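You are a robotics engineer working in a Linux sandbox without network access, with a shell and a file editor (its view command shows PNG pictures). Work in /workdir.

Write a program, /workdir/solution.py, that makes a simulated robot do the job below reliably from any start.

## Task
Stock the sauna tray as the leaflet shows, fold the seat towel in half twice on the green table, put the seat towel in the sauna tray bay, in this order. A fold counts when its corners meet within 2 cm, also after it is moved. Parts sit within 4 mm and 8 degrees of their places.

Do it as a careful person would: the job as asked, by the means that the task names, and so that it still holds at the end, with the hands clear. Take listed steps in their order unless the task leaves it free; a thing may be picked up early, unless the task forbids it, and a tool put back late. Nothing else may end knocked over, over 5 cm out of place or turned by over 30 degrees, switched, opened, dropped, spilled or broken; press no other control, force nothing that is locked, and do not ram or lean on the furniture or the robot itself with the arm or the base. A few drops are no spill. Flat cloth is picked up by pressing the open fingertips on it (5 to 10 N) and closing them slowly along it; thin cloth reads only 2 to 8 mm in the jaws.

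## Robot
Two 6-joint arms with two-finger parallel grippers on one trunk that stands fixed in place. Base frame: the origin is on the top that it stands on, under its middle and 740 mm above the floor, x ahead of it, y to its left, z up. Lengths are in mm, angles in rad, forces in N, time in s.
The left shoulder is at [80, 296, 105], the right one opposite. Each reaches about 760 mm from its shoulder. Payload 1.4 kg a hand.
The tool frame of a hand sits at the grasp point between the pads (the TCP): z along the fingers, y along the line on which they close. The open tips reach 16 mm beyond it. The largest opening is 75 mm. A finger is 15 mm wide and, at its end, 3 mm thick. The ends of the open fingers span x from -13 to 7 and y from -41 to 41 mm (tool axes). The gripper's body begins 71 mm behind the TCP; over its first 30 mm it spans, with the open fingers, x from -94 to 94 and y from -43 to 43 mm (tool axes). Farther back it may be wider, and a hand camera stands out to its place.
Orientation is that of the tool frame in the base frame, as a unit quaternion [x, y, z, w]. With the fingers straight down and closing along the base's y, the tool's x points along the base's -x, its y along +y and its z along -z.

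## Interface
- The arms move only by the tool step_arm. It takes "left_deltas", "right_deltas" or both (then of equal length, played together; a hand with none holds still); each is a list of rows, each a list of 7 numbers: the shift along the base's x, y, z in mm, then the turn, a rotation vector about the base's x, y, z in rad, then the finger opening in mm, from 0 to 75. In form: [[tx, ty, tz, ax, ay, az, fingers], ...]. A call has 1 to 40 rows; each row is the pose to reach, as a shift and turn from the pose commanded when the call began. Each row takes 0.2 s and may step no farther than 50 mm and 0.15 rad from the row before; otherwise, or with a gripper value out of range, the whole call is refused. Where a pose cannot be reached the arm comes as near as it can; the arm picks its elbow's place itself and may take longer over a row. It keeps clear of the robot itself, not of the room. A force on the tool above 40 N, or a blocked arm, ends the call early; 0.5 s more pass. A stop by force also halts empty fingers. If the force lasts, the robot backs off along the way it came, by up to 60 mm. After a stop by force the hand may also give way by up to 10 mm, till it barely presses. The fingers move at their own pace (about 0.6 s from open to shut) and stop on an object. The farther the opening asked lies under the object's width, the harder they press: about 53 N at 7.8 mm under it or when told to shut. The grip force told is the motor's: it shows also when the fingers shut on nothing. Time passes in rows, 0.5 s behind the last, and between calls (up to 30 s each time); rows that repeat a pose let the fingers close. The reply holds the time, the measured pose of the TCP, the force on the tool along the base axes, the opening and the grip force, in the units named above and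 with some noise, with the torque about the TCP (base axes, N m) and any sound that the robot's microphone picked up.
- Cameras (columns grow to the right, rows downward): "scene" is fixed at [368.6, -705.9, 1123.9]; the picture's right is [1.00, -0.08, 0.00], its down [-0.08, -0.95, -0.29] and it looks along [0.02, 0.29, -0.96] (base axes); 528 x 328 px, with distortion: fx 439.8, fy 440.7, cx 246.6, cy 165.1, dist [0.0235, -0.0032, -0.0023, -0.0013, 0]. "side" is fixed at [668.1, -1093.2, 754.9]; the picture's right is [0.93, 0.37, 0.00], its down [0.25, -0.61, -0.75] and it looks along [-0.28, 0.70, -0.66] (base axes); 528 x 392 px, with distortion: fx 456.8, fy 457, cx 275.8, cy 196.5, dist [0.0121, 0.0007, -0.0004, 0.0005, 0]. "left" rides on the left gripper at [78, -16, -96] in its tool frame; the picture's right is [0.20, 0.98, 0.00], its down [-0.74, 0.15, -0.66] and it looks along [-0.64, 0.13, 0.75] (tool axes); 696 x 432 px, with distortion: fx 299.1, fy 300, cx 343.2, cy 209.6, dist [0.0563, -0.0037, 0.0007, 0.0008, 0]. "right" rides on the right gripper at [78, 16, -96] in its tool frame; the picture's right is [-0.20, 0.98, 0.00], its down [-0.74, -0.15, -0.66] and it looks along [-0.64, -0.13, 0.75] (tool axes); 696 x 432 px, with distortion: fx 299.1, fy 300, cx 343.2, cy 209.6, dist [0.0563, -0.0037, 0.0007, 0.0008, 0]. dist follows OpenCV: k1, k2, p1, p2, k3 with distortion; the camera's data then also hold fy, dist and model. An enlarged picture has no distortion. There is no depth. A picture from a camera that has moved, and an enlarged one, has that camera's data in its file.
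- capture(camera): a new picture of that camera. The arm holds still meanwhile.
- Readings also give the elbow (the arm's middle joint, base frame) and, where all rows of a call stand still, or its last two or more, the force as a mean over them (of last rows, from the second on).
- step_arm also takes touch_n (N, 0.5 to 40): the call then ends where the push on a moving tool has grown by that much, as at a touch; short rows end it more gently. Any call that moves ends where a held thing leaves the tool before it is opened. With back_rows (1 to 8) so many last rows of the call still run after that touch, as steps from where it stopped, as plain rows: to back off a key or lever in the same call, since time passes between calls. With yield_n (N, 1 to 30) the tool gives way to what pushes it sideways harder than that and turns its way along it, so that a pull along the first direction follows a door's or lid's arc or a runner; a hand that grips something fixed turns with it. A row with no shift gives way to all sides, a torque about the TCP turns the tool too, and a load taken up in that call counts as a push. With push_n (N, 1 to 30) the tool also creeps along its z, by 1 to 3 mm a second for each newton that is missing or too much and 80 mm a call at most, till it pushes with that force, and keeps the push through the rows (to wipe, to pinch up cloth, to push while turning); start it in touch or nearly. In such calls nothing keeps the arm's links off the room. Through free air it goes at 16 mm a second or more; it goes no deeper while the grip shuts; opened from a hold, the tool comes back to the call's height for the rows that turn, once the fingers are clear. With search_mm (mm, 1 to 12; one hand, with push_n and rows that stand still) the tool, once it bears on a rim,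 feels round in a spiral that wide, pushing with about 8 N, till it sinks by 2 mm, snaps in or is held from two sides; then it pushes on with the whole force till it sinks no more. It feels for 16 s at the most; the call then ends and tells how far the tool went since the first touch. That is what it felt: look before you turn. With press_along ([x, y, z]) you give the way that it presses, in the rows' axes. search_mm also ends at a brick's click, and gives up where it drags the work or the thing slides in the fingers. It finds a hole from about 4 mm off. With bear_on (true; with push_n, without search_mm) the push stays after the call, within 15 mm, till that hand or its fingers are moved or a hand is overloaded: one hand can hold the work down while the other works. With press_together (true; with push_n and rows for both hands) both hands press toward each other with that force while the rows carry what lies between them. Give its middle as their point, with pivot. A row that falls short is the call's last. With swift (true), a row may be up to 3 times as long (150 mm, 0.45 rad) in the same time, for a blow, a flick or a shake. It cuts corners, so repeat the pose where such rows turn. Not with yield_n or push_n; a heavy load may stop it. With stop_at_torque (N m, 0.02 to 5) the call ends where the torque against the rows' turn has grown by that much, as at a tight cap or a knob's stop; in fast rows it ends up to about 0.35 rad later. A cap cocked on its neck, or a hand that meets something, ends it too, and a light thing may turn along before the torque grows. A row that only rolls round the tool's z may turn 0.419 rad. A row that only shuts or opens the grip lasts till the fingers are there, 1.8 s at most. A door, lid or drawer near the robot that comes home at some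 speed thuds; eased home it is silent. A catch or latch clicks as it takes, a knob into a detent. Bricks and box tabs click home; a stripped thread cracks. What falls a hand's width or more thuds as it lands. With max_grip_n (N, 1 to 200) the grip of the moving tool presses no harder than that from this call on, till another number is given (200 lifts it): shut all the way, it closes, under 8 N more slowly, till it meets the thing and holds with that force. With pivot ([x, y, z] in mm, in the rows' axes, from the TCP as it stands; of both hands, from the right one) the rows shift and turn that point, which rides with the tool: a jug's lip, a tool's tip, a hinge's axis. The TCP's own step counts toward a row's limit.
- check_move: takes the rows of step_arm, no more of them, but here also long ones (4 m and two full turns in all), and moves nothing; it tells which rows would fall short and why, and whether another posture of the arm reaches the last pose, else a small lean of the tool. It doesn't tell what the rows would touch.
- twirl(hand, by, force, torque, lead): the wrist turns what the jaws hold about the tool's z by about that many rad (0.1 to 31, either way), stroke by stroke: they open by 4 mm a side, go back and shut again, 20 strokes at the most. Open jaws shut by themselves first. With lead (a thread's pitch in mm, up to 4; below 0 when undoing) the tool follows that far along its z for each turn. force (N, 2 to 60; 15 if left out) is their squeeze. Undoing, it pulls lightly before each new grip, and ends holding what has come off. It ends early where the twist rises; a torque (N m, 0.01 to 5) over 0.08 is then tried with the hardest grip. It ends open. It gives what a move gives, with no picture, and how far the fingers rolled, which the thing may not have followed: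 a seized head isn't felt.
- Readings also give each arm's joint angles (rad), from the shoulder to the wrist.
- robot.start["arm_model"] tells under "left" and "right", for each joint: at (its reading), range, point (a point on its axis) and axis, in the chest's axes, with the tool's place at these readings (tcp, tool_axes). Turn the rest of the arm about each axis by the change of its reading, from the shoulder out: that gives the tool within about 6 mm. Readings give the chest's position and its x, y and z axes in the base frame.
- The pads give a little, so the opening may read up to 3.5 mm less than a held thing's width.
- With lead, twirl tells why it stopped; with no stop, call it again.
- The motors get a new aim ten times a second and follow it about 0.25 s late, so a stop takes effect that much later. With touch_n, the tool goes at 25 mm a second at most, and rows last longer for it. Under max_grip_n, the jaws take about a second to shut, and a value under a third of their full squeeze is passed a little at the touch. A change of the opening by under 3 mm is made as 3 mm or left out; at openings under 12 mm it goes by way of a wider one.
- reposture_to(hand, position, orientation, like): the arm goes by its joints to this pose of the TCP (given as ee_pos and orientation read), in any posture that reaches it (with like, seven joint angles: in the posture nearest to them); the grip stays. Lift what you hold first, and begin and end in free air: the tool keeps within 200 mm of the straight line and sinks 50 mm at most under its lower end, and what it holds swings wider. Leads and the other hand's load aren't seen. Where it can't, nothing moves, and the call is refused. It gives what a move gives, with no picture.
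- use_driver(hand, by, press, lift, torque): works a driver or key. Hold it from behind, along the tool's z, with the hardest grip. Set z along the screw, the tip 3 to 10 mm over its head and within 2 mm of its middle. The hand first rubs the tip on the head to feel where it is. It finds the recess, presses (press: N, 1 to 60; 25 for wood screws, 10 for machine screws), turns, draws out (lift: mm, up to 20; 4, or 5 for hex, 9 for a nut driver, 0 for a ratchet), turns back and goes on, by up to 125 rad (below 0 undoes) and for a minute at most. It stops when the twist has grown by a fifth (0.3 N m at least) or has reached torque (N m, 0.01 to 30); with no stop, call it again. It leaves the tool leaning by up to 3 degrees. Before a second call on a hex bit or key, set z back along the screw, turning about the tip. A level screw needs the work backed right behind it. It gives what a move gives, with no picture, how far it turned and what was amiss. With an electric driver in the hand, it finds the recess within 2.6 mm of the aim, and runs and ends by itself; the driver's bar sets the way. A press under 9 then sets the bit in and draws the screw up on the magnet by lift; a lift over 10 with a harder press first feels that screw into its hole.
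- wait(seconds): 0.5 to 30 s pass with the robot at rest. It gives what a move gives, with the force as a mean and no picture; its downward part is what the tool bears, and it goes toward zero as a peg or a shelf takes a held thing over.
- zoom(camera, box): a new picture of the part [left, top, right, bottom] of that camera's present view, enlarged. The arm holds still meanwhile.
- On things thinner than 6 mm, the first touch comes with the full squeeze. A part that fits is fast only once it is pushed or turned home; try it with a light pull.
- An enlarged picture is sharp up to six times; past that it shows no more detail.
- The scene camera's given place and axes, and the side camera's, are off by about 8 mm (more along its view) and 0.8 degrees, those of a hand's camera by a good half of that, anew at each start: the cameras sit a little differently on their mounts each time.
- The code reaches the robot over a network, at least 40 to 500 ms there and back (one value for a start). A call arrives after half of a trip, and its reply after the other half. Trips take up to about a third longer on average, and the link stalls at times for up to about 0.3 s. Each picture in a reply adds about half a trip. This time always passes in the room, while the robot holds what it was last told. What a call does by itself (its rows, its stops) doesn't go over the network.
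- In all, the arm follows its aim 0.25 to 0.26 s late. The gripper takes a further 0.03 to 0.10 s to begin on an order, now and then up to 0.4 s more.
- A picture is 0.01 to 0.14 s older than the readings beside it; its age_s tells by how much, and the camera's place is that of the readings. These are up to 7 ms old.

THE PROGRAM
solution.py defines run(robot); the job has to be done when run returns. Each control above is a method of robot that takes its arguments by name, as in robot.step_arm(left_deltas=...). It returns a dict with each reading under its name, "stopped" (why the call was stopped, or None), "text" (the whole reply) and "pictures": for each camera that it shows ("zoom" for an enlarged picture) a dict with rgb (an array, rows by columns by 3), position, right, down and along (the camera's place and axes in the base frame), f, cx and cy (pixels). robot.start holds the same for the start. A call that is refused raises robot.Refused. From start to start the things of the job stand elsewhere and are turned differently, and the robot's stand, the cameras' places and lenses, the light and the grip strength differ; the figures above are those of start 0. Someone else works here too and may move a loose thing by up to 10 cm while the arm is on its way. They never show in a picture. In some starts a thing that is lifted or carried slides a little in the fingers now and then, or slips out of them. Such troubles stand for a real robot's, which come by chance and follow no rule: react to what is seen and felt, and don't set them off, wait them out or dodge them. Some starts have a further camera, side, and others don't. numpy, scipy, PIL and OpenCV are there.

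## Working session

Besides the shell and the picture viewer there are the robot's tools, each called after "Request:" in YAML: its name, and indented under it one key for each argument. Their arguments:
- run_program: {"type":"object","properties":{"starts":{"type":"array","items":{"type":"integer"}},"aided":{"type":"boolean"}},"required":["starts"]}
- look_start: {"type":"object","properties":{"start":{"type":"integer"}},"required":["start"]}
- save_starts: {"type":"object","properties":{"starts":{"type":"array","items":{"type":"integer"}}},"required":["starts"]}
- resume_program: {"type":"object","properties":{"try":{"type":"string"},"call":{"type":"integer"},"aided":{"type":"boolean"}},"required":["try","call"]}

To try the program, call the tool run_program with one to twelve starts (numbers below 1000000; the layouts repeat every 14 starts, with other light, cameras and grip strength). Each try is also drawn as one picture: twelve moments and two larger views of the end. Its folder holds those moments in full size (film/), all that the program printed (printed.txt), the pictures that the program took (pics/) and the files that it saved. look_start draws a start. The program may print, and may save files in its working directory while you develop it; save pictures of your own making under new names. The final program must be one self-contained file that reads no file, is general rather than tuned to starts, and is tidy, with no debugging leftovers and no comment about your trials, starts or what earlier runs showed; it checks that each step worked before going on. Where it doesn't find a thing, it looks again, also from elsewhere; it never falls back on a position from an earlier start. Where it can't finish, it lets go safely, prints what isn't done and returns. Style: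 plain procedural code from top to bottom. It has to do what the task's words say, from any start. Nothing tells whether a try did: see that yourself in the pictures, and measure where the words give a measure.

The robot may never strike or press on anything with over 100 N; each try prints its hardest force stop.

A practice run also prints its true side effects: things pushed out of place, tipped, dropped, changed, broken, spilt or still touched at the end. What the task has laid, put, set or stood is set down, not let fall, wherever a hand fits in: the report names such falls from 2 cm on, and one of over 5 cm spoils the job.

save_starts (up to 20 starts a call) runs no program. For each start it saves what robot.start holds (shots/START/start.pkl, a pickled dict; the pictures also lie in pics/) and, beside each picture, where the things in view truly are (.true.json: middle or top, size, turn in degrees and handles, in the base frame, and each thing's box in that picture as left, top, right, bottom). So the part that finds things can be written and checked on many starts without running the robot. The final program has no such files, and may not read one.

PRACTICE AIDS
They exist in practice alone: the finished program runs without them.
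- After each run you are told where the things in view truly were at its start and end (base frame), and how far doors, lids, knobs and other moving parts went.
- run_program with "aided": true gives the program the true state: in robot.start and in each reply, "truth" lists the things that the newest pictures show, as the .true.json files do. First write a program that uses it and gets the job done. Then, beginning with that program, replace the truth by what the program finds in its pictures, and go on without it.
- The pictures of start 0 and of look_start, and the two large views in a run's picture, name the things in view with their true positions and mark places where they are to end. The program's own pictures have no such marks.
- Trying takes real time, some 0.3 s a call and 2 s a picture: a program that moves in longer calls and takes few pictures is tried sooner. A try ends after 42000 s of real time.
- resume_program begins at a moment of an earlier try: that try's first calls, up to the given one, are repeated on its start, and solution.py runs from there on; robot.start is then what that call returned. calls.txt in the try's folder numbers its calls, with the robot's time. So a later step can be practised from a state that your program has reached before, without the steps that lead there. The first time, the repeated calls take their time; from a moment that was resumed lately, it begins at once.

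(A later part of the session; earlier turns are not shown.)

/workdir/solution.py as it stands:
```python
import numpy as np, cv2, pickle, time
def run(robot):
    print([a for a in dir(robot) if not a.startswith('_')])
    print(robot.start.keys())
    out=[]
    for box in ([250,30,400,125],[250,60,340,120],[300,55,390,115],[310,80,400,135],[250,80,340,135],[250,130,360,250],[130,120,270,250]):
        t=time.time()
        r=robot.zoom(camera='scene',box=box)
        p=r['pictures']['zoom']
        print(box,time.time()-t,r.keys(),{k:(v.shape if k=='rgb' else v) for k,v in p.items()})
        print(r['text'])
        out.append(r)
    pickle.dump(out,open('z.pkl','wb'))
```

```bash
cd /workdir; ls -R runs | head -60; head -c 1500 runs/002_start3/printed.txt; cat runs/002_start3/calls.txt
```

```text
runs:
002_start3

runs/002_start3:
calls.txt
film
film.png
pics
printed.txt
solution.py
z.pkl

runs/002_start3/film:
00_0s.png
01_0s.png
02_0s.png
03_0s.png
04_0s.png
05_0s.png
06_1s.png
07_1s.png
08_1s.png
09_1s.png
10_1s.png
11_1s.png

runs/002_start3/pics:
000_left.json
000_left.png
000_right.json
000_right.png
000_scene.json
000_scene.png
000_side.json
000_side.png
001_zoom.json
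001_zoom.png
002_zoom.json
002_zoom.png
003_zoom.json
003_zoom.png
004_zoom.json
004_zoom.png
005_zoom.json
005_zoom.png
006_zoom.json
006_zoom.png
007_zoom.json
007_zoom.png
['Refused', 'start']
dict_keys(['stopped', 'text', 't', 'left_ee_pos', 'left_orientation', 'left_force', 'left_torque', 'left_finger_gap', 'left_grasp_force', 'left_joint angles', 'left_elbow', 'right_ee_pos', 'right_orientation', 'right_force', 'right_torque', 'right_finger_gap', 'right_grasp_force', 'right_joint angles', 'right_elbow', 'chest position', 'chest axes', 'truth', 'pictures', 'arm_model'])
[250, 30, 400, 125] 0.497974157333374 dict_keys(['stopped', 'text', '3.48 times; it has an f, cx and cy of its own', 'truth', 'pictures']) {'position': array([ 193.8, -593. , 1094.5]), 'right': array([ 0.7141, -0.7001,  0.    ]), 'down': array([-0.661 , -0.6742, -0.3296]), 'along': array([ 0.2307,  0.2353, -0.9441]), 'f': 1217.7, 'cx': -8.3, 'cy': 466.6, 'age_s': 0.113, 'rgb': (328, 528, 3)}
3.48 times; it has an f, cx and cy of its own
[250, 60, 340, 120] 0.5810067653656006 dict_keys(['stopped', 'text', '5.51 times; it has an f, cx and cy of its own', 'truth', 'pictures']) {'position': array([ 193.8, -593. , 1094.5]), 'right': array([ 0.7141, -0.7001,  0.    ]), 'down': array([-0.661 , -0.6742, -0.3296]), 'along': array([ 0.2307,  0.2353, -0.9441]), 'f': 1925.3, 'cx': -2.3, 'cy': 575.1, 'age_s': 0.126, 'rgb': (328, 528, 3)}
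5.51 times; it has an f, cx and cy of its own
[300, 55, 390, 115] 0.47838497161865234 dict_keys(['stopped', 'text', '5.50 times; it has an f, cx and cy of its own', 'truth', 'pictures']) {'position': array([ 193.8, -593. , 1094.5]), 'right': array([ 0.71411 0.1 s zoom
2 0.3 s zoom
3 0.4 s zoom
4 0.6 s zoom
5 0.8 s zoom
6 1.0 s zoom
7 1.2 s zoom
```

```bash
cd /workdir; cat > dev/mont.py <<'EOF'
import sys,cv2,numpy as np
def mont(ims,cols,w,out,labels=None):
    r=[]
    h=int(w*ims[0].shape[0]/ims[0].shape[1])
    for i,im in enumerate(ims):
        s=min(w/im.shape[1],h/im.shape[0])
        x=cv2.resize(im,None,fx=s,fy=s,interpolation=cv2.INTER_CUBIC if s>1 else cv2.INTER_AREA)
        c=np.zeros((h,w,3),np.uint8); x=x[:h,:w]
        if x.ndim==2: x=cv2.cvtColor(x,cv2.COLOR_GRAY2BGR)
        c[:x.shape[0],:x.shape[1]]=x
        if labels: cv2.putText(c,str(labels[i]),(4,16),0,.5,(0,255,255),1)
        r.append(c)
    while len(r)%cols: r.append(r[0]*0)
    cv2.imwrite(out,np.vstack([np.hstack(r[i:i+cols]) for i in range(0,len(r),cols)]))
if __name__=='__main__':
    import os
    fs=sys.argv[4:]
    mont([cv2.imread(f) for f in fs],int(sys.argv[2]),int(sys.argv[3]),sys.argv[1],[os.path.basename(f)[:-4] for f in fs])
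EOF
python3 dev/mont.py tmp/a.png 2 900 runs/002_start3/pics/00[2-7]_zoom.png
```

```text
(no output)
```

View /workdir/tmp/a.png

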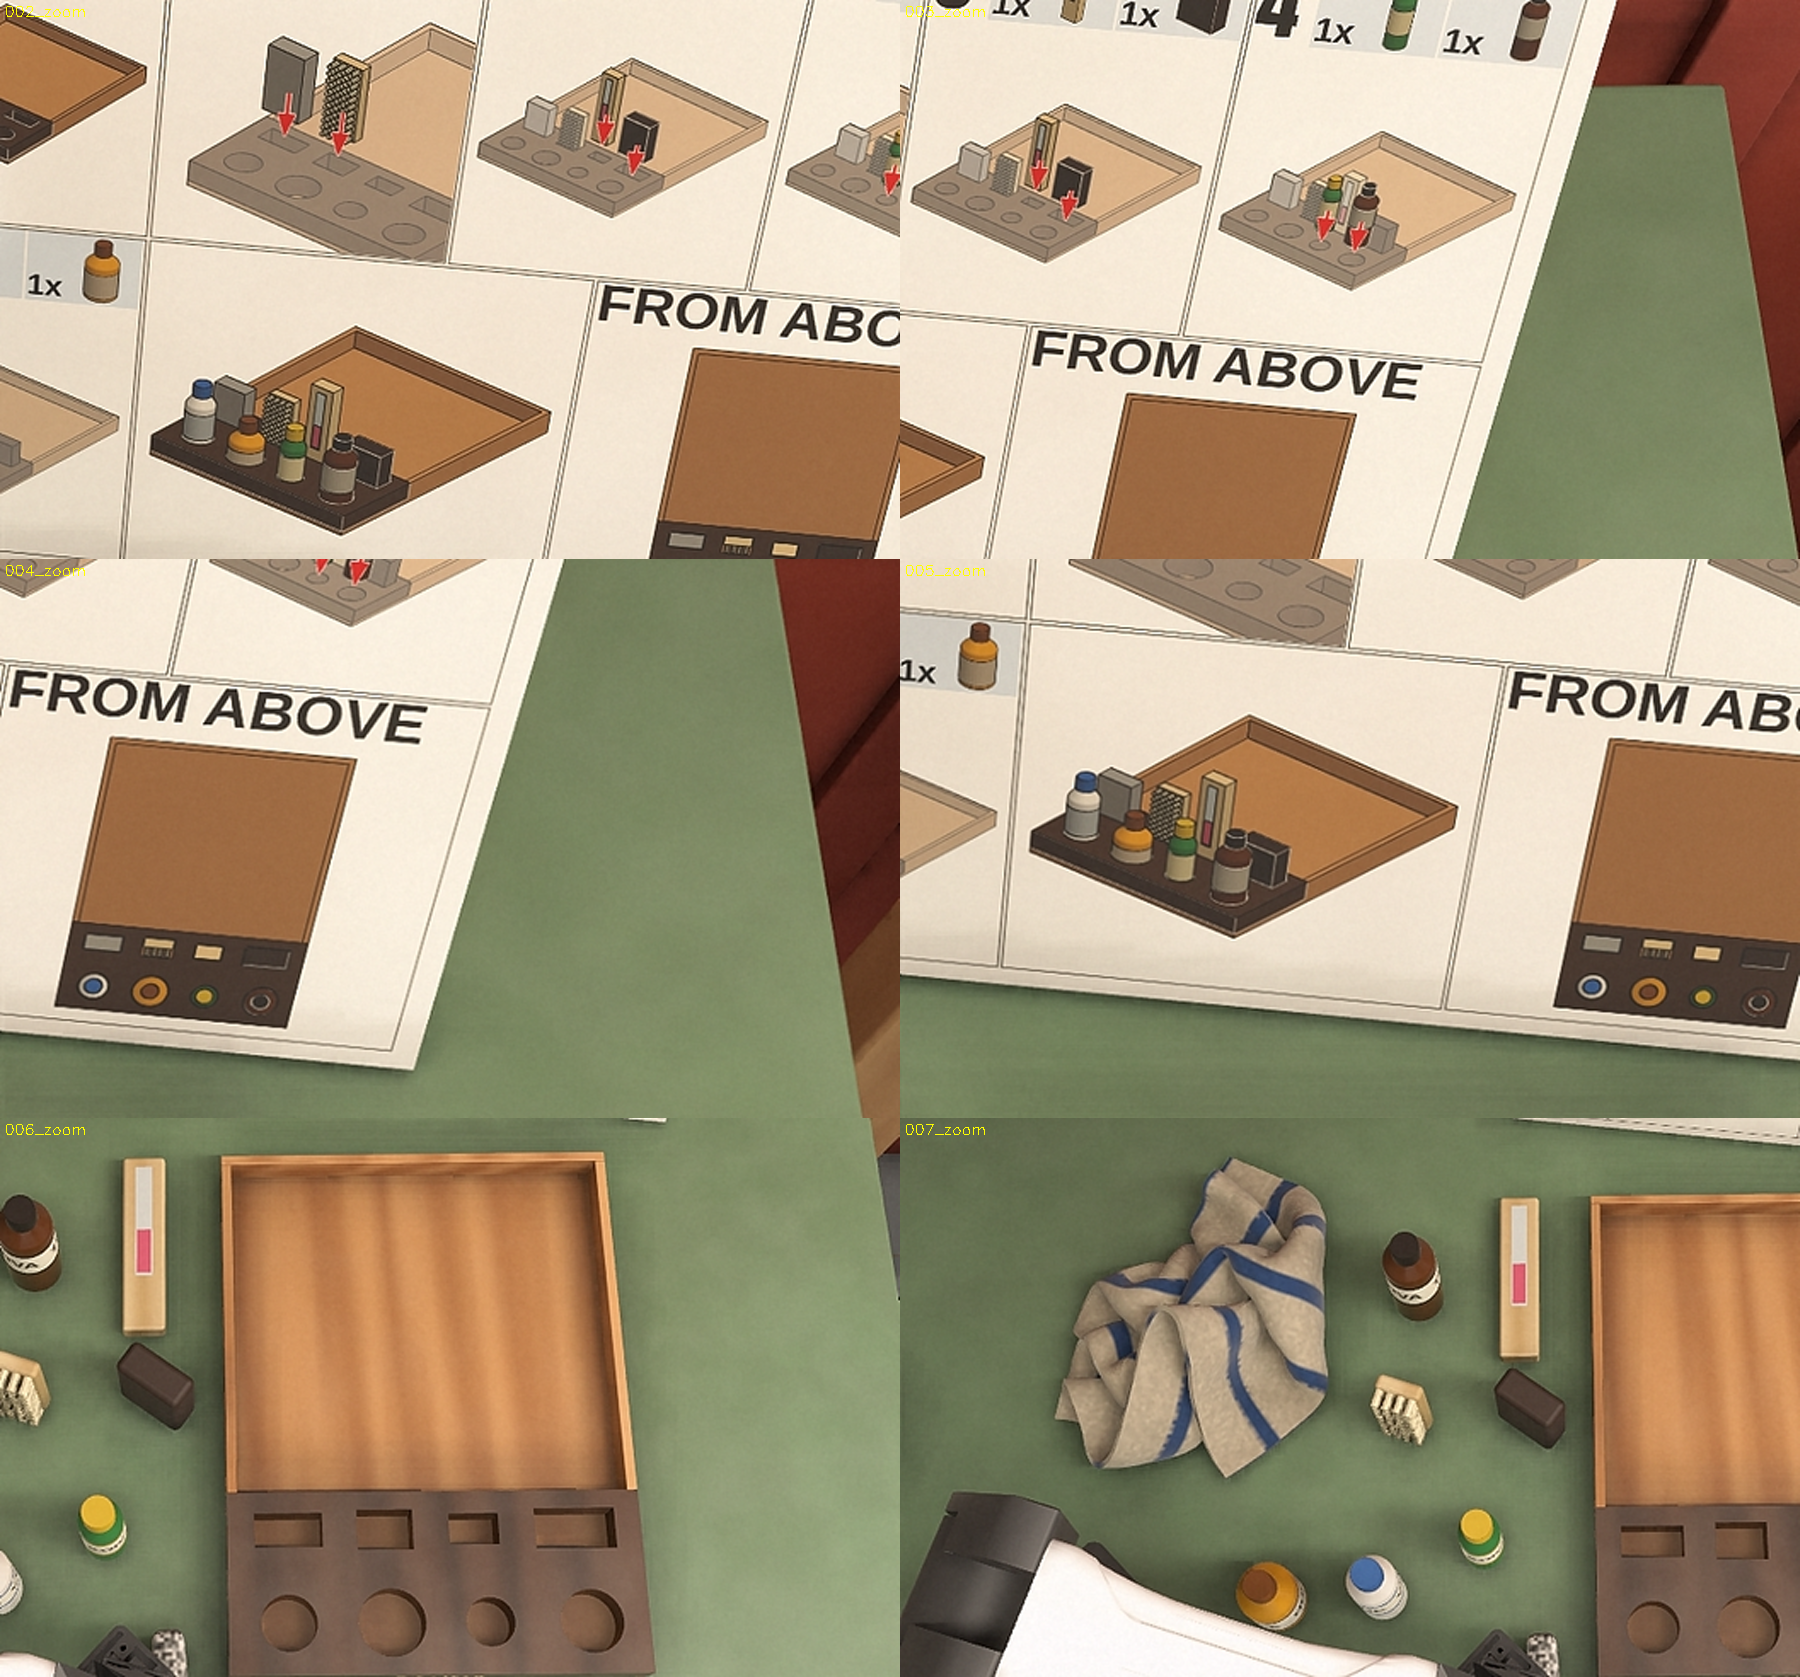

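```bash
cd /workdir
python3 -c "
import pickle,numpy as np
from scipy.spatial.transform import Rotation as R
np.set_printoptions(precision=2,suppress=True)
for s in (0,4,7):
  d=pickle.load(open(f'shots/{s}/start.pkl','rb'))
  for h in ('left','right'):
    m=d['arm_model'][h]
    at=np.array(m['at']);P=np.array(m['point']);A=np.array(m['axis'])
    q=np.array([0,0,0,np.pi/2,np.pi/2,np.pi/2,0])
    Rm=np.eye(3);t=np.zeros(3)
    out=[]
    for i in (0,1,3,4,5,6):
        p=Rm@P[i]+t;a=Rm@A[i];a/=np.linalg.norm(a)
        out.append((p,a))
        r=R.from_rotvec(a*(q[i]-at[i])).as_matrix()
        Rm=r@Rm;t=r@(t-p)+p
    print(s,h,d['chest position'],d['chest axes'])
    for p,a in out: print('  ',p,a)
    print('  tcp',Rm@m['tcp']+t,(Rm@np.array(m['tool_axes']).T).T.ravel())
"
```

```text
0 left [-0.1, 0.1, 105.0] [[1.0, 0.0, 0.0], [0.0, 1.0, 0.0], [0.0, 0.0, 1.0]]
   [ 60.  300.  -40.9] [ 0.  0. -1.]
   [ 80.   299.97   0.  ] [-0.  1.  0.]
   [ 80.01 299.95 264.08] [-0.  1. -0.]
   [325.   299.97 324.06] [-0.  1.  0.]
   [364.52 300.02 250.02] [1. 0. 0.]
   [325.03 300.05 214.76] [-0.  0.  1.]
  tcp [281.03 300.    83.76] [-1.  0. -0.  0.  1. -0.  0. -0. -1.]
0 right [-0.1, 0.1, 105.0] [[1.0, 0.0, 0.0], [0.0, 1.0, 0.0], [0.0, 0.0, 1.0]]
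   [  60.  -300.   -40.9] [0. 0. 1.]
   [  79.96 -299.97    0.  ] [-0.  1.  0.]
   [  79.99 -300.01  264.06] [-0.  1.  0.]
   [ 324.99 -299.97  324.03] [-0.  1. -0.]
   [ 364.5  -299.99  250.05] [-1. -0.  0.]
   [ 325.07 -299.96  214.73] [ 0. -0. -1.]
  tcp [ 281.04 -299.99   83.73] [-1.  0. -0. -0.  1. -0.  0. -0. -1.]
4 left [0.1, 0.1, 104.9] [[1.0, 0.0, 0.0], [0.0, 1.0, 0.0], [0.0, 0.0, 1.0]]
   [ 60.  300.  -40.9] [ 0.  0. -1.]
   [ 80.   299.96   0.  ] [-0.  1.  0.]
   [ 79.99 299.99 264.  ] [-0.  1.  0.]
   [324.99 299.97 324.05] [-0.  1. -0.]
   [364.45 300.04 250.05] [1. 0. 0.]
   [324.99 300.07 214.75] [-0. -0.  1.]
  tcp [281.04 300.05  83.8 ] [-1. -0. -0. -0.  1.  0.  0.  0. -1.]
4 right [0.1, 0.1, 104.9] [[1.0, 0.0, 0.0], [0.0, 1.0, 0.0], [0.0, 0.0, 1.0]]
   [  60.  -300.   -40.9] [0. 0. 1.]
   [  80.   -299.98    0.  ] [0. 1. 0.]
   [  79.94 -299.94  264.06] [0. 1. 0.]
   [ 324.95 -299.99  324.02] [0. 1. 0.]
   [ 364.47 -300.06  250.01] [-1.  0. -0.]
   [ 324.99 -300.03  214.72] [ 0. -0. -1.]
  tcp [ 280.96 -300.05   83.76] [-1.  0. -0.  0.  1.  0.  0. -0. -1.]
7 left [-0.0, -0.0, 105.1] [[1.0, 0.0, 0.0], [0.0, 1.0, 0.0], [0.0, 0.0, 1.0]]
   [ 60.  300.  -40.9] [ 0.  0. -1.]
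   [ 80.   299.96   0.  ] [-0.  1.  0.]
   [ 79.99 300.01 264.01] [-0.  1.  0.]
   [324.99 299.93 324.  ] [-0.  1.  0.]
   [364.49 299.97 250.04] [ 1.  0. -0.]
   [325.05 300.01 214.7 ] [0. 0. 1.]
  tcp [280.95 300.02  83.69] [-1.  0.  0.  0.  1.  0. -0. -0. -1.]
7 right [-0.0, -0.0, 105.1] [[1.0, 0.0, 0.0], [0.0, 1.0, 0.0], [0.0, 0.0, 1.0]]
   [  60.  -300.   -40.9] [0. 0. 1.]
   [  79.96 -299.97    0.  ] [-0.  1.  0.]
   [  79.99 -299.92  264.06] [-0.  1. -0.]
   [ 325.04 -299.98  324.02] [-0.  1.  0.]
   [ 364.54 -300.01  250.02] [-1. -0.  0.]
   [ 325.   -300.01  214.72] [ 0.  0. -1.]
  tcp [ 281.04 -300.02   83.74] [-1. -0.  0. -0.  1.  0.  0.  0. -1.]
```

```bash
cd /workdir
cat > dev/kin.py <<'EOF'
import numpy as np
from scipy.spatial.transform import Rotation as Rot
SIDE={'left':-1.0,'right':1.0}
LOW=np.array([-2.583,-1.536,0.035,-1.536,0.035,-2.059]); HIGH=np.array([3.019,2.059,3.054,1.536,3.107,2.059])
def rot(axis,a):
    a=np.asarray(a,float); c,s=np.cos(a),np.sin(a)
    i,j=(axis+1)%3,(axis+2)%3
    T=np.zeros(a.shape+(4,4)); T[...,axis,axis]=T[...,3,3]=1
    T[...,i,i]=T[...,j,j]=c; T[...,j,i]=s; T[...,i,j]=-s
    return T
def shift(x,y,z):
    T=np.eye(4); T[:3,3]=x,y,z; return T
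DOWN=rot(1,np.pi)
def links(hand,q):
    s=SIDE[hand]; q=np.asarray(q)
    a=shift(60,-300*s,105)@rot(2,s*q[...,0])
    b=a@shift(20,0,0)@rot(1,q[...,1])
    c=b@shift(0,0,264)@rot(1,q[...,2]-np.pi/2)
    d=c@shift(245,0,60)@rot(1,q[...,3]-np.pi/2)
    e=d@shift(0,0,-74)@rot(0,-s*(q[...,4]-np.pi/2))
    f=e@rot(2,-s*q[...,5])@shift(-44,0,-166.3)@DOWN
    return a,b,c,d,e,f
def fk(hand,q): return links(hand,q)[-1]
def ik(hand,T):
    s=SIDE[hand]
    w=T[...,:3,:]@np.array([-44,0,-166.3,1])-np.array([60,-300*s,105])
    yaw=np.arctan2(w[...,1],w[...,0])
    M=rot(2,-yaw)@T@DOWN
    side=-np.arcsin(np.clip(M[...,1,2],-1,1))
    pitch=np.arctan2(M[...,0,2],M[...,2,2])
    roll=np.arctan2(M[...,1,0],M[...,1,1])
    r=np.hypot(w[...,0],w[...,1])-20+74*np.sin(pitch); z=w[...,2]+74*np.cos(pitch)
    L=np.hypot(245,60); c=(r*r+z*z-264**2-L*L)/(2*264*L)
    bend=np.arccos(np.where(abs(c)<1,c,np.nan))
    q2=np.arctan2(r,z)-np.arctan2(L*np.sin(bend),264+L*np.cos(bend))
    q3=bend+np.arctan2(60,245)
    return np.stack([s*yaw,q2,q3,pitch-q2-q3+np.pi,np.pi/2-s*side,-s*roll],-1)
def margin(q): return np.nan_to_num(np.minimum(q-LOW,HIGH-q).min(-1),nan=-9)
def pose(p,quat):
    T=np.eye(4); T[:3,:3]=Rot.from_quat(quat).as_matrix(); T[:3,3]=p; return T
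def tool(p,yaw,tilt,roll=0):
    return shift(*p)@rot(2,yaw)@rot(1,-tilt)@rot(2,roll)@DOWN
def joints(r,hand): return np.delete(np.array(r[hand+'_joint angles']),2)
def read(r,hand): return pose(r[hand+'_ee_pos'],r[hand+'_orientation'])
EOF
python3 -c "
import sys;sys.path.insert(0,'dev')
from kin import *
import pickle
np.set_printoptions(precision=3,suppress=True)
d=pickle.load(open('shots/4/start.pkl','rb'))
for h in SIDE:
    q=joints(d,h);print(q,ik(h,read(d,h)));print(fk(h,q)-read(d,h))
    Q=np.random.uniform(LOW,HIGH,(5,6))*[.5,.3,1,1,1,1];print(ik(h,fk(h,Q))-Q)
"
cat > dev/exp1.py <<'EOF'
import pickle,time
LOG=[]
CMD={}
def go(robot,hand,T,grip=75,**kw):
    q0,q1=ik(hand,CMD[hand]),ik(hand,T)
    assert margin(q1)>0,q1
    n=2
    while True:
        P=fk(hand,q0+np.linspace(0,1,n+1)[:,None]*(q1-q0))
        dp=np.linalg.norm(np.diff(P[:,:3,3],axis=0),axis=1).max()
        da=Rot.from_matrix(P[1:,:3,:3]@P[:-1,:3,:3].transpose(0,2,1)).magnitude().max()
        if dp<35 and da<.12: break
        n+=1
    C=CMD[hand]
    rows=[list(p[:3,3]-C[:3,3])+list(Rot.from_matrix(p[:3,:3]@C[:3,:3].T).as_rotvec())+[grip] for p in P[1:]]
    t=time.time()
    r=robot.step_arm(**{hand+'_deltas':rows},**kw)
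    CMD[hand]=T
    E=np.linalg.inv(T)@read(r,hand)
    print('rows',n,'wall %.1f'%(time.time()-t),r['t'],r['stopped'],'err',(read(r,hand)-T)[:3,3].round(1),np.degrees(joints(r,hand)-q1).round(2),r[hand+'_force'],list(r.get('pictures',{})))
    return r
def run(robot):
    for h in SIDE: CMD[h]=read(robot.start,h)
    h='right'
    r=go(robot,h,tool((200,-560,230),-1.0,.5)); print(r['text'])
    rng=np.random.default_rng(0)
    n=0
    while n<24:
        c=np.array([424,-580,30])+rng.uniform(-40,40,3)*[1,1,0]
        T=tool((0,0,0),-.65+rng.uniform(-.6,.6),rng.uniform(.15,.9),rng.uniform(-.8,.8))
        cam=T@np.array([78,16,-96,0]); d=T@np.array([-.3,-.1,.95,0])
        T[:3,3]=c-d[:3]*rng.uniform(240,340)-cam[:3]
        if margin(ik(h,T))<.08 or T[2,3]<165: continue
        r=go(robot,h,T); n+=1
        t=time.time();p=robot.capture(camera=h)
        LOG.append(dict(r=r,p=p,cmd=T))
    print(time.time()-t,p.keys(),p['text'])
    for c in ('scene','side'): robot.capture(camera=c)
    pickle.dump(LOG,open('log.pkl','wb'))
EOF
cat dev/kin.py dev/exp1.py > solution.py
```

```text
[0.199 0.068 1.689 1.388 1.566 0.194] [0.2   0.068 1.688 1.388 1.566 0.194]
[[-0.    -0.001 -0.    -0.068]
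 [-0.001  0.    -0.     0.208]
 [ 0.    -0.     0.    -0.113]
 [ 0.     0.     0.     0.   ]]
[[-3.142  0.041  0.014  0.462 -0.644  3.142]
 [-0.    -0.     0.     6.283  0.     0.   ]
 [ 0.    -0.     0.     0.     0.     0.   ]
 [-0.     0.     0.     0.     0.     0.   ]
 [ 0.     0.    -0.     0.    -0.     0.   ]]
[0.003 0.435 1.271 1.429 1.567 0.009] [0.004 0.434 1.269 1.431 1.567 0.008]
[[-0.     0.002 -0.001  0.086]
 [ 0.002 -0.    -0.    -0.454]
 [ 0.001 -0.    -0.    -0.94 ]
 [ 0.     0.     0.     0.   ]]
[[ 0.  0.  0.  0.  0. -0.]
 [-0. -0.  0. -0. -0.  0.]
 [-0. -0.  0. -0. -0.  0.]
 [-0.  0. -0.  0.  0. -0.]
 [-0. -0.  0. -0. -0. -0.]]
```

Request:
run_program:
  starts: [3]

```text
start 3: the program ran to its end; ended at 57 s after 51 calls; force stops 0; side effects: none; picture: runs/003_start3/film.png
truly, at the start (base frame, mm): tar shampoo bottle middle [389.0, -237.0, 57.0], turned 175.0 degrees; lotion bottle middle [214.0, -383.0, 52.0], turned 178.0 degrees; birch scent bottle middle [288.0, -411.0, 49.0], turned -101.0 degrees; sauna honey bottle middle [158.0, -332.0, 40.0], turned 169.0 degrees; tar soap bar middle [381.0, -367.0, 35.0], turned 99.0 degrees; sauna sand timer middle [453.0, -283.0, 9.0], turned -45.0 degrees; nail brush middle [314.0, -304.0, 43.0], turned -63.0 degrees; pumice stone middle [256.0, -505.0, 38.0], turned 50.0 degrees; seat towel middle [253.0, -141.0, 22.0], its own corners [[225.0, -122.0, 3.0], [132.0, -112.0, 5.0], [191.0, -238.0, 6.0], [366.0, -44.0, 3.0]], 27% lying open; green table top [375.0, -191.0, 0.0], turned -45.0 degrees; sauna tray bay top [541.0, -463.0, 5.0], turned -45.0 degrees; sauna tray middle [502.0, -502.0, 15.0], turned -45.0 degrees
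truly, at the end (base frame, mm): tar shampoo bottle middle [389.0, -237.0, 57.0], turned 175.0 degrees; lotion bottle middle [214.0, -383.0, 52.0], turned 178.0 degrees; birch scent bottle middle [288.0, -411.0, 49.0], turned -101.0 degrees; sauna honey bottle middle [158.0, -332.0, 40.0], turned 169.0 degrees; tar soap bar middle [381.0, -367.0, 35.0], turned 99.0 degrees; sauna sand timer middle [453.0, -283.0, 9.0], turned -45.0 degrees; nail brush middle [314.0, -304.0, 43.0], turned -63.0 degrees; pumice stone middle [256.0, -505.0, 38.0], turned 50.0 degrees; seat towel middle [253.0, -141.0, 22.0], its own corners [[225.0, -122.0, 3.0], [132.0, -112.0, 5.0], [191.0, -238.0, 6.0], [366.0, -44.0, 3.0]], 27% lying open; green table top [375.0, -191.0, 0.0], turned -45.0 degrees; sauna tray bay top [541.0, -463.0, 5.0], turned -45.0 degrees; sauna tray middle [502.0, -502.0, 15.0], turned -45.0 degrees
 -0.1] []
rows 4 wall 1.5 7.1 None err [-3.1 -0.2 -3.1] [-0.28 -0.2   0.96 -0.28  0.13 -0.61] [0.0, 1.5, -0.1] []
rows 2 wall 1.1 8.3 None err [-2.9 -0.8 -2.3] [-0.33 -0.21  0.8  -0.17  0.1  -0.56] [0.5, 0.0, 1.1] []
rows 2 wall 1.3 9.8 None err [0.3 0.1 1.6] [-0.16  0.13 -0.43  0.36 -0.45 -0.22] [-0.8, 0.1, -1.1] []
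rows 5 wall 1.4 11.6 None err [-0.3  1.3  2.3] [ 0.15 -0.42 -0.07  0.25  0.5   0.41] [0.7, -0.1, 1.5] []
rows 7 wall 1.9 13.8 None err [-0.5  0.  -0.1] [-0.32  0.31 -0.48  0.53 -0.76 -0.61] [0.7, -0.6, -0.3] []
rows 6 wall 1.8 15.9 None err [0.6 0.2 0.6] [-0.23 -0.13 -0.01 -0.13 -0.44  0.51] [-1.4, 0.5, -1.4] []
rows 10 wall 2.0 18.7 None err [0.2 0.3 2. ] [-0.09  0.06 -0.55  0.26 -0.37 -0.5 ] [-1.5, 1.0, -1.7] []
rows 11 wall 2.4 21.7 None err [ 0.2  0.7 -0.3] [ 0.18  0.09 -0.13  0.2   0.43  0.72] [-1.2, 0.0, -1.1] []
rows 4 wall 1.3 23.4 None err [ 0.2  0.3 -1. ] [-0.07  0.18  0.03  0.02 -0.13  0.27] [0.8, 0.0, 0.6] []
rows 7 wall 1.7 25.7 None err [ 1.  -1.6  0.3] [ 0.02  0.5  -0.61  0.2  -0.   -0.35] [-0.3, 0.9, -0.4] []
rows 5 wall 1.5 27.5 None err [-0.7 -0.2 -1.3] [-0.2   0.1  -0.    0.11 -0.25 -0.27] [-0.5, -0.8, -0.3] []
rows 3 wall 1.0 28.9 None err [1.6 0.1 0.4] [ 0.12  0.14 -0.06 -0.27  0.1  -0.25] [-2.1, 0.8, -1.2] []
rows 14 wall 2.6 32.5 None err [-1.5 -1.  -0.5] [-0.22  0.11 -0.07  0.18  0.19  0.1 ] [0.9, -0.3, 0.0] []
rows 12 wall 2.5 35.8 None err [-2.2  1.2 -1.8] [-0.14 -0.43  0.52  0.16 -0.38 -0.33] [0.8, 0.1, 0.9] []
rows 10 wall 2.4 38.6 None err [-0.2  1.   1.2] [ 0.23 -0.63  0.81 -0.52  0.36  0.46] [-1.4, 1.2, -1.5] []
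rows 9 wall 2.2 41.3 None err [-2.4 -0.  -0.5] [-0.24  0.01 -0.04  0.35  0.05  0.19] [2.0, -0.6, 0.0] []
rows 3 wall 1.2 42.7 None err [-0.8  0.3  1. ] [ 0.15  0.1  -0.42  0.38  0.48  0.45] [1.0, -0.5, 0.0] []
rows 8 wall 1.8 45.1 None err [ 0.3  0.3 -0.7] [-0.08  0.33 -0.23  0.24 -0.3  -0.1 ] [0.7, -0.2, 0.6] []
rows 3 wall 1.1 46.6 None err [1.  0.4 0.8] [ 0.11 -0.05  0.1  -0.31 -0.01 -0.15] [1.1, 0.3, 0.1] []
rows 3 wall 1.0 48.0 None err [ 0.1 -2.5  0. ] [-0.51  0.21 -0.19 -0.18 -0.43 -0.6 ] [-0.7, -1.1, -0.5] []
rows 12 wall 3.0 51.3 None err [-1.3 -0.9  0.5] [-0.24  0.08 -0.21  0.19  0.11  0.08] [0.7, -1.2, 1.7] []
rows 11 wall 2.6 54.3 None err [-1.1  1.8  0.5] [ 0.11 -0.59  0.63 -0.3  -0.17  0.  ] [-1.8, 0.3, -0.8] []
rows 5 wall 1.3 56.2 None err [ 0.5  0.2 -0.9] [ 0.04  0.32 -0.18  0.2   0.06  0.24] [0.9, -0.6, 0.0] []
0.6075050830841064 dict_keys(['stopped', 'text', 'taken', 'pictures']) taken
```

```bash
cd /workdir; head -24 runs/003_start3/printed.txt; ls runs/003_start3/pics/*.png | wc -l; python3 dev/mont.py tmp/a.png 3 600 $(ls runs/003_start3/pics/*right.png | sed -n '2,8p') $(ls runs/003_start3/pics/*side.png | tail -1) $(ls runs/003_start3/pics/*scene.png | tail -1)
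```

```text
rows 10 wall 2.9 2.7 None err [-1.8 -0.2 -0.4] [-0.1   0.02  0.01  0.18  0.23 -0.44] [1.5, -0.4, 0.0] []
t: 2.7
left_ee_pos: [300.9, 242.5, 131.3]
left_orientation: [0.001, 1.0, -0.002, 0.003]
left_force: [0.5, -0.9, -0.4]
left_torque: [-0.02, 0.0, 0.03]
left_finger_gap: 74.9
left_grasp_force: 0.0
left_joint angles: [0.199, 0.065, 0.0, 1.733, 1.339, 1.569, 0.197]
left_elbow: [96.2, 293.1, 368.1]
right_ee_pos: [198.2, -560.2, 229.6]
right_orientation: [0.463, 0.852, -0.121, 0.214]
right_force: [1.5, -0.4, 0.0]
right_torque: [-0.02, 0.01, -0.04]
right_finger_gap: 74.9
right_grasp_force: 0.0
right_joint angles: [-1.091, -0.131, 0.0, 1.555, 1.223, 1.532, -0.086]
right_elbow: [53.1, -286.8, 367.1]
right joints allow a turn about the tool's z of: [2.269, -2.094]
chest position: [0.1, 0.0, 105.1]
chest axes: [[1.0, 0.0, 0.0], [0.0, 1.0, 0.0], [0.0, 0.0, 1.0]]
rows 11 wall 2.5 5.5 None err [-1.1 -0.8 -0.5] [-0.17 -0.2   0.35 -0.25  0.06  0.35] [-0.4, 0.8, -0.1] []
rows 4 wall 1.5 7.1 None err [-3.1 -0.2 -3.1] [-0.28 -0.2   0.96 -0.28  0.13 -0.61] [0.0, 1.5, -0.1] []
rows 2 wall 1.1 8.3 None err [-2.9 -0.8 -2.3] [-0.33 -0.21  0.8  -0.17  0.1  -0.56] [0.5, 0.0, 1.1] []
30
```

View /workdir/tmp/a.png

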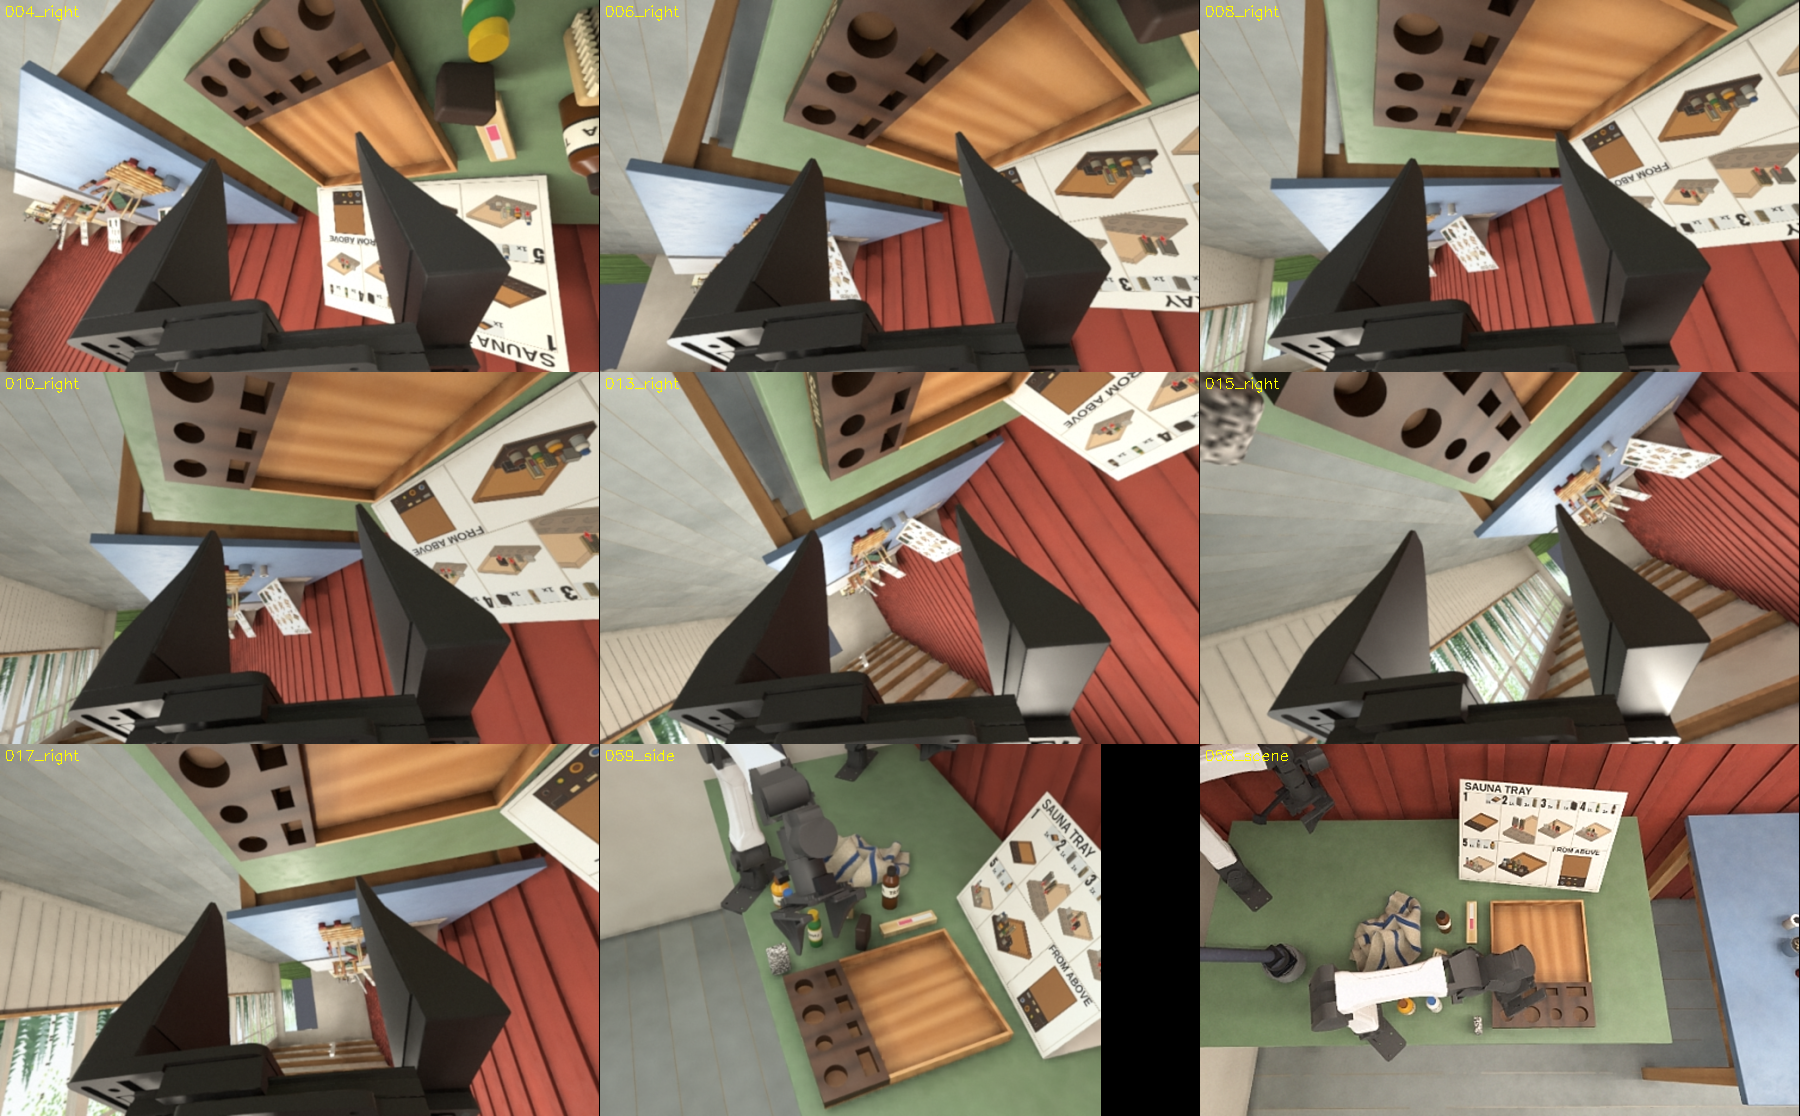

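```bash
cd /workdir; cat > dev/explib.py <<'EOF'
import pickle,time,cv2
CMD={}
def project(c,X):
    P=(np.asarray(X,float)-c['position'])@np.array([c['right'],c['down'],c['along']]).T
    return P[...,:2]/P[...,2:]*[c['f'],c.get('fy',c['f'])]+[c['cx'],c['cy']]
def path(hand,T,vp=35,line=False,n=2):
    q0,q1=ik(hand,CMD[hand]),ik(hand,T)
    assert margin(q1)>0,(hand,q1)
    C=CMD[hand]
    while True:
        s=np.linspace(0,1,n+1)[:,None]
        if line:
            P=np.tile(np.eye(4),(n+1,1,1)); P[:,:3,3]=C[:3,3]+s*(T-C)[:3,3]
            P[:,:3,:3]=Rot.from_rotvec(s*Rot.from_matrix(T[:3,:3]@C[:3,:3].T).as_rotvec()).as_matrix()@C[:3,:3]
        else: P=fk(hand,q0+s*(q1-q0))
        dp=np.linalg.norm(np.diff(P[:,:3,3],axis=0),axis=1).max()
        da=Rot.from_matrix(P[1:,:3,:3]@P[:-1,:3,:3].transpose(0,2,1)).magnitude().max()
        if dp<vp and da<.12: return P[1:]
        n+=1
GRIP={'left':75,'right':75}
def go(robot,goals,grip=None,vp=35,line=False,n=2,**kw):
    n=max(len(path(h,T,vp,line,n)) for h,T in goals.items())
    Ps={h:path(h,T,vp*1.2,line,n) for h,T in goals.items()}
    g0=dict(GRIP)
    for k in range(0,n,40):
        a={}
        for h in goals:
            C=CMD[h]; g1=g0[h] if grip is None else grip
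            a[h+'_deltas']=[list(p[:3,3]-C[:3,3])+list(Rot.from_matrix(p[:3,:3]@C[:3,:3].T).as_rotvec())+[g0[h]+(g1-g0[h])*(k+i+1)/n] for i,p in enumerate(Ps[h][k:k+40])]
        t=time.time()
        r=robot.step_arm(**a,**kw)
        for h in goals:
            CMD[h]=Ps[h][k:k+40][-1]; GRIP[h]=a[h+'_deltas'][-1][6]
            print(h,'rows',n,'wall %.1f'%(time.time()-t),r['t'],r['stopped'],r[h+'_ee_pos'],'err',(read(r,h)-CMD[h])[:3,3].round(1),r[h+'_force'],r[h+'_finger_gap'],r[h+'_grasp_force'])
            if r['stopped'] or 'push_n' in kw: CMD[h]=read(r,h)
        if r['stopped']: break
    return r
def zoom_at(robot,cam,X,times):
    c=robot.start['pictures'][cam]; u=project(c,X); h,w=c['rgb'].shape[:2]
    a=np.array([w,h])/times/2; u=np.clip(u,a,[w,h]-a)
    return robot.zoom(camera=cam,box=[float(v) for v in (*(u-a),*(u+a))])
def truth(r): return {t['name']:t for t in r['truth']}
def begin(robot):
    for h in SIDE: CMD[h]=read(robot.start,h); GRIP[h]=75 if robot.start[h+'_finger_gap']>70 else 0
EOF
cat > dev/exp2.py <<'EOF'
def run(robot):
    begin(robot); h='right'; tr=truth(robot.start); L={}
    go(robot,{h:tool((60,-640,230),-1.5,.5)})
    for cam in ('scene','side'):
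        L[cam,'tray']=zoom_at(robot,cam,(502,-502,30),2.7)
        L[cam,'insert']=zoom_at(robot,cam,(424,-580,30),3.8)
        L[cam,'towel']=zoom_at(robot,cam,tr['seat towel']['centre'],4)
        for n,t in tr.items():
            if 'tilt' in t and 'tray' not in n: L[cam,n]=zoom_at(robot,cam,t['centre'],6)
    pickle.dump(L,open('log.pkl','wb'))
    c=np.array(tr['seat towel']['own_corners'][3])
    h='left'
    go(robot,{h:tool((c[0]-10,c[1]-10,120),-.8,.45)})
    robot.capture(camera=h)
    go(robot,{h:tool((c[0]-10,c[1]-10,50),-.8,.45)},grip=45,line=True)
    robot.capture(camera=h)
    r=go(robot,{h:tool((c[0]-10,c[1]-10,0),-.8,.45)},line=True,touch_n=5,vp=5); print(r['text'])
    robot.capture(camera=h)
    r=go(robot,{h:CMD[h]},grip=0,n=10,push_n=6); print(r['text'])
    robot.capture(camera=h)
    r=go(robot,{h:shift(0,0,60)@CMD[h]},line=True,vp=15)
    robot.capture(camera=h)
    r=go(robot,{h:tool((330,100,330),-.65,1.1)},vp=20)
    for cam in ('scene','side'): print(truth(zoom_at(robot,cam,(300,0,150),1.5))['seat towel'])
    r=go(robot,{h:tool((330,100,480),-.65,1.5)},vp=20)
    for cam in ('scene','side'): print(truth(zoom_at(robot,cam,(300,0,150),1.5))['seat towel'])
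EOF
cat dev/kin.py dev/explib.py dev/exp2.py > solution.py
```

```text
(no output)
```

Request:
run_program:
  starts: [3]
  aided: true

```text
start 3: the program ran to its end; ended at 27 s after 39 calls; force stops 0; side effects: none; picture: runs/004_start3/film.png
truly, at the start (base frame, mm): tar shampoo bottle middle [389.0, -237.0, 57.0], turned 175.0 degrees; lotion bottle middle [214.0, -383.0, 52.0], turned 178.0 degrees; birch scent bottle middle [288.0, -411.0, 49.0], turned -101.0 degrees; sauna honey bottle middle [158.0, -332.0, 40.0], turned 169.0 degrees; tar soap bar middle [381.0, -367.0, 35.0], turned 99.0 degrees; sauna sand timer middle [453.0, -283.0, 9.0], turned -45.0 degrees; nail brush middle [314.0, -304.0, 43.0], turned -63.0 degrees; pumice stone middle [256.0, -505.0, 38.0], turned 50.0 degrees; seat towel middle [253.0, -141.0, 22.0], its own corners [[225.0, -122.0, 3.0], [132.0, -112.0, 5.0], [191.0, -238.0, 6.0], [366.0, -44.0, 3.0]], 27% lying open; green table top [375.0, -191.0, 0.0], turned -45.0 degrees; sauna tray bay top [541.0, -463.0, 5.0], turned -45.0 degrees; sauna tray middle [502.0, -502.0, 15.0], turned -45.0 degrees
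truly, at the end (base frame, mm): tar shampoo bottle middle [389.0, -237.0, 57.0], turned 175.0 degrees; lotion bottle middle [214.0, -383.0, 52.0], turned 178.0 degrees; birch scent bottle middle [288.0, -411.0, 49.0], turned -101.0 degrees; sauna honey bottle middle [158.0, -332.0, 40.0], turned 169.0 degrees; tar soap bar middle [381.0, -367.0, 35.0], turned 99.0 degrees; sauna sand timer middle [453.0, -283.0, 9.0], turned -45.0 degrees; nail brush middle [314.0, -304.0, 43.0], turned -63.0 degrees; pumice stone middle [256.0, -505.0, 38.0], turned 50.0 degrees; seat towel middle [254.0, -139.0, 21.0], its own corners [[225.0, -122.0, 3.0], [132.0, -112.0, 5.0], [192.0, -240.0, 7.0], [385.0, -38.0, 3.0]], 28% lying open; green table top [375.0, -191.0, 0.0], turned -45.0 degrees; sauna tray bay top [541.0, -463.0, 5.0], turned -45.0 degrees
ked; the commanded pose now lies on the row's line, as far along as the tool got
left rows 10 wall 13.7 17.4 None [358.4, -59.1, 27.4] err [ 2.7 -4.6 -4.9] [-1.8, 1.5, 7.2] 0.0 43.7
t: 17.4
left_ee_pos: [358.4, -59.1, 27.4]
left_orientation: [0.379, 0.898, -0.092, 0.205]
left_force: [-1.8, 1.5, 7.2]
left_mean force: [-1.57, 0.91, 5.02]
left_torque: [0.06, 0.04, -0.03]
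left_finger_gap: 0.0
left_grasp_force: 43.7
left_joint angles: [0.88, 0.55, 0.0, 1.532, 0.606, 1.597, 0.075]
left_elbow: [160.9, 178.0, 330.1]
right_ee_pos: [59.1, -639.8, 230.1]
right_orientation: [0.659, 0.711, -0.169, 0.179]
right_force: [-0.2, 0.0, 0.2]
right_mean force: [0.1, -0.05, -0.08]
right_torque: [0.01, 0.04, 0.0]
right_finger_gap: 74.9
right_grasp_force: 0.0
right_joint angles: [-1.581, 0.037, 0.0, 1.395, 1.213, 1.534, -0.077]
right_elbow: [60.1, -329.8, 369.1]
left joints allow a turn about the tool's z of: [2.094, -1.92]
chest position: [0.1, 0.0, 105.1]
chest axes: [[1.0, 0.0, 0.0001], [0.0, 1.0, 0.0], [-0.0001, 0.0, 1.0]]
left rows 5 wall 6.0 19.2 None [358.9, -57.2, 81.0] err [ 0.5  1.9 -6.4] [-0.9, 1.5, -1.2] 0.0 43.5
left rows 17 wall 3.9 23.5 None [332.6, 104.2, 324.6] err [ 2.6  4.2 -5.4] [-0.6, 0.0, 0.2] 0.0 43.9
{'name': 'seat towel', 'centre': [254.0, -139.0, 21.0], 'corners': [[382.0, -135.0, 19.0], [385.0, -38.0, 3.0], [132.0, -112.0, 5.0], [192.0, -240.0, 7.0]], 'top_z': 82.0, 'own_corners': [[225.0, -122.0, 3.0], [132.0, -112.0, 5.0], [192.0, -240.0, 7.0], [385.0, -38.0, 3.0]], 'lies_open': 0.28}
{'name': 'seat towel', 'centre': [254.0, -139.0, 21.0], 'corners': [[382.0, -135.0, 19.0], [385.0, -38.0, 3.0], [132.0, -112.0, 5.0], [192.0, -240.0, 7.0]], 'top_z': 82.0, 'own_corners': [[225.0, -122.0, 3.0], [132.0, -112.0, 5.0], [192.0, -240.0, 7.0], [385.0, -38.0, 3.0]], 'lies_open': 0.28}
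left rows 8 wall 1.8 26.1 None [330.9, 100.8, 473.5] err [ 0.9  0.8 -6.5] [-0.9, 0.8, -0.4] 0.0 43.5
{'name': 'seat towel', 'centre': [254.0, -139.0, 21.0], 'corners': [[382.0, -135.0, 19.0], [385.0, -38.0, 3.0], [132.0, -112.0, 5.0], [192.0, -240.0, 7.0]], 'top_z': 82.0, 'own_corners': [[225.0, -122.0, 3.0], [132.0, -112.0, 5.0], [192.0, -240.0, 7.0], [385.0, -38.0, 3.0]], 'lies_open': 0.28}
{'name': 'seat towel', 'centre': [254.0, -139.0, 21.0], 'corners': [[382.0, -135.0, 19.0], [385.0, -38.0, 3.0], [132.0, -112.0, 5.0], [192.0, -240.0, 7.0]], 'top_z': 82.0, 'own_corners': [[225.0, -122.0, 3.0], [132.0, -112.0, 5.0], [192.0, -240.0, 7.0], [385.0, -38.0, 3.0]], 'lies_open': 0.28}
```

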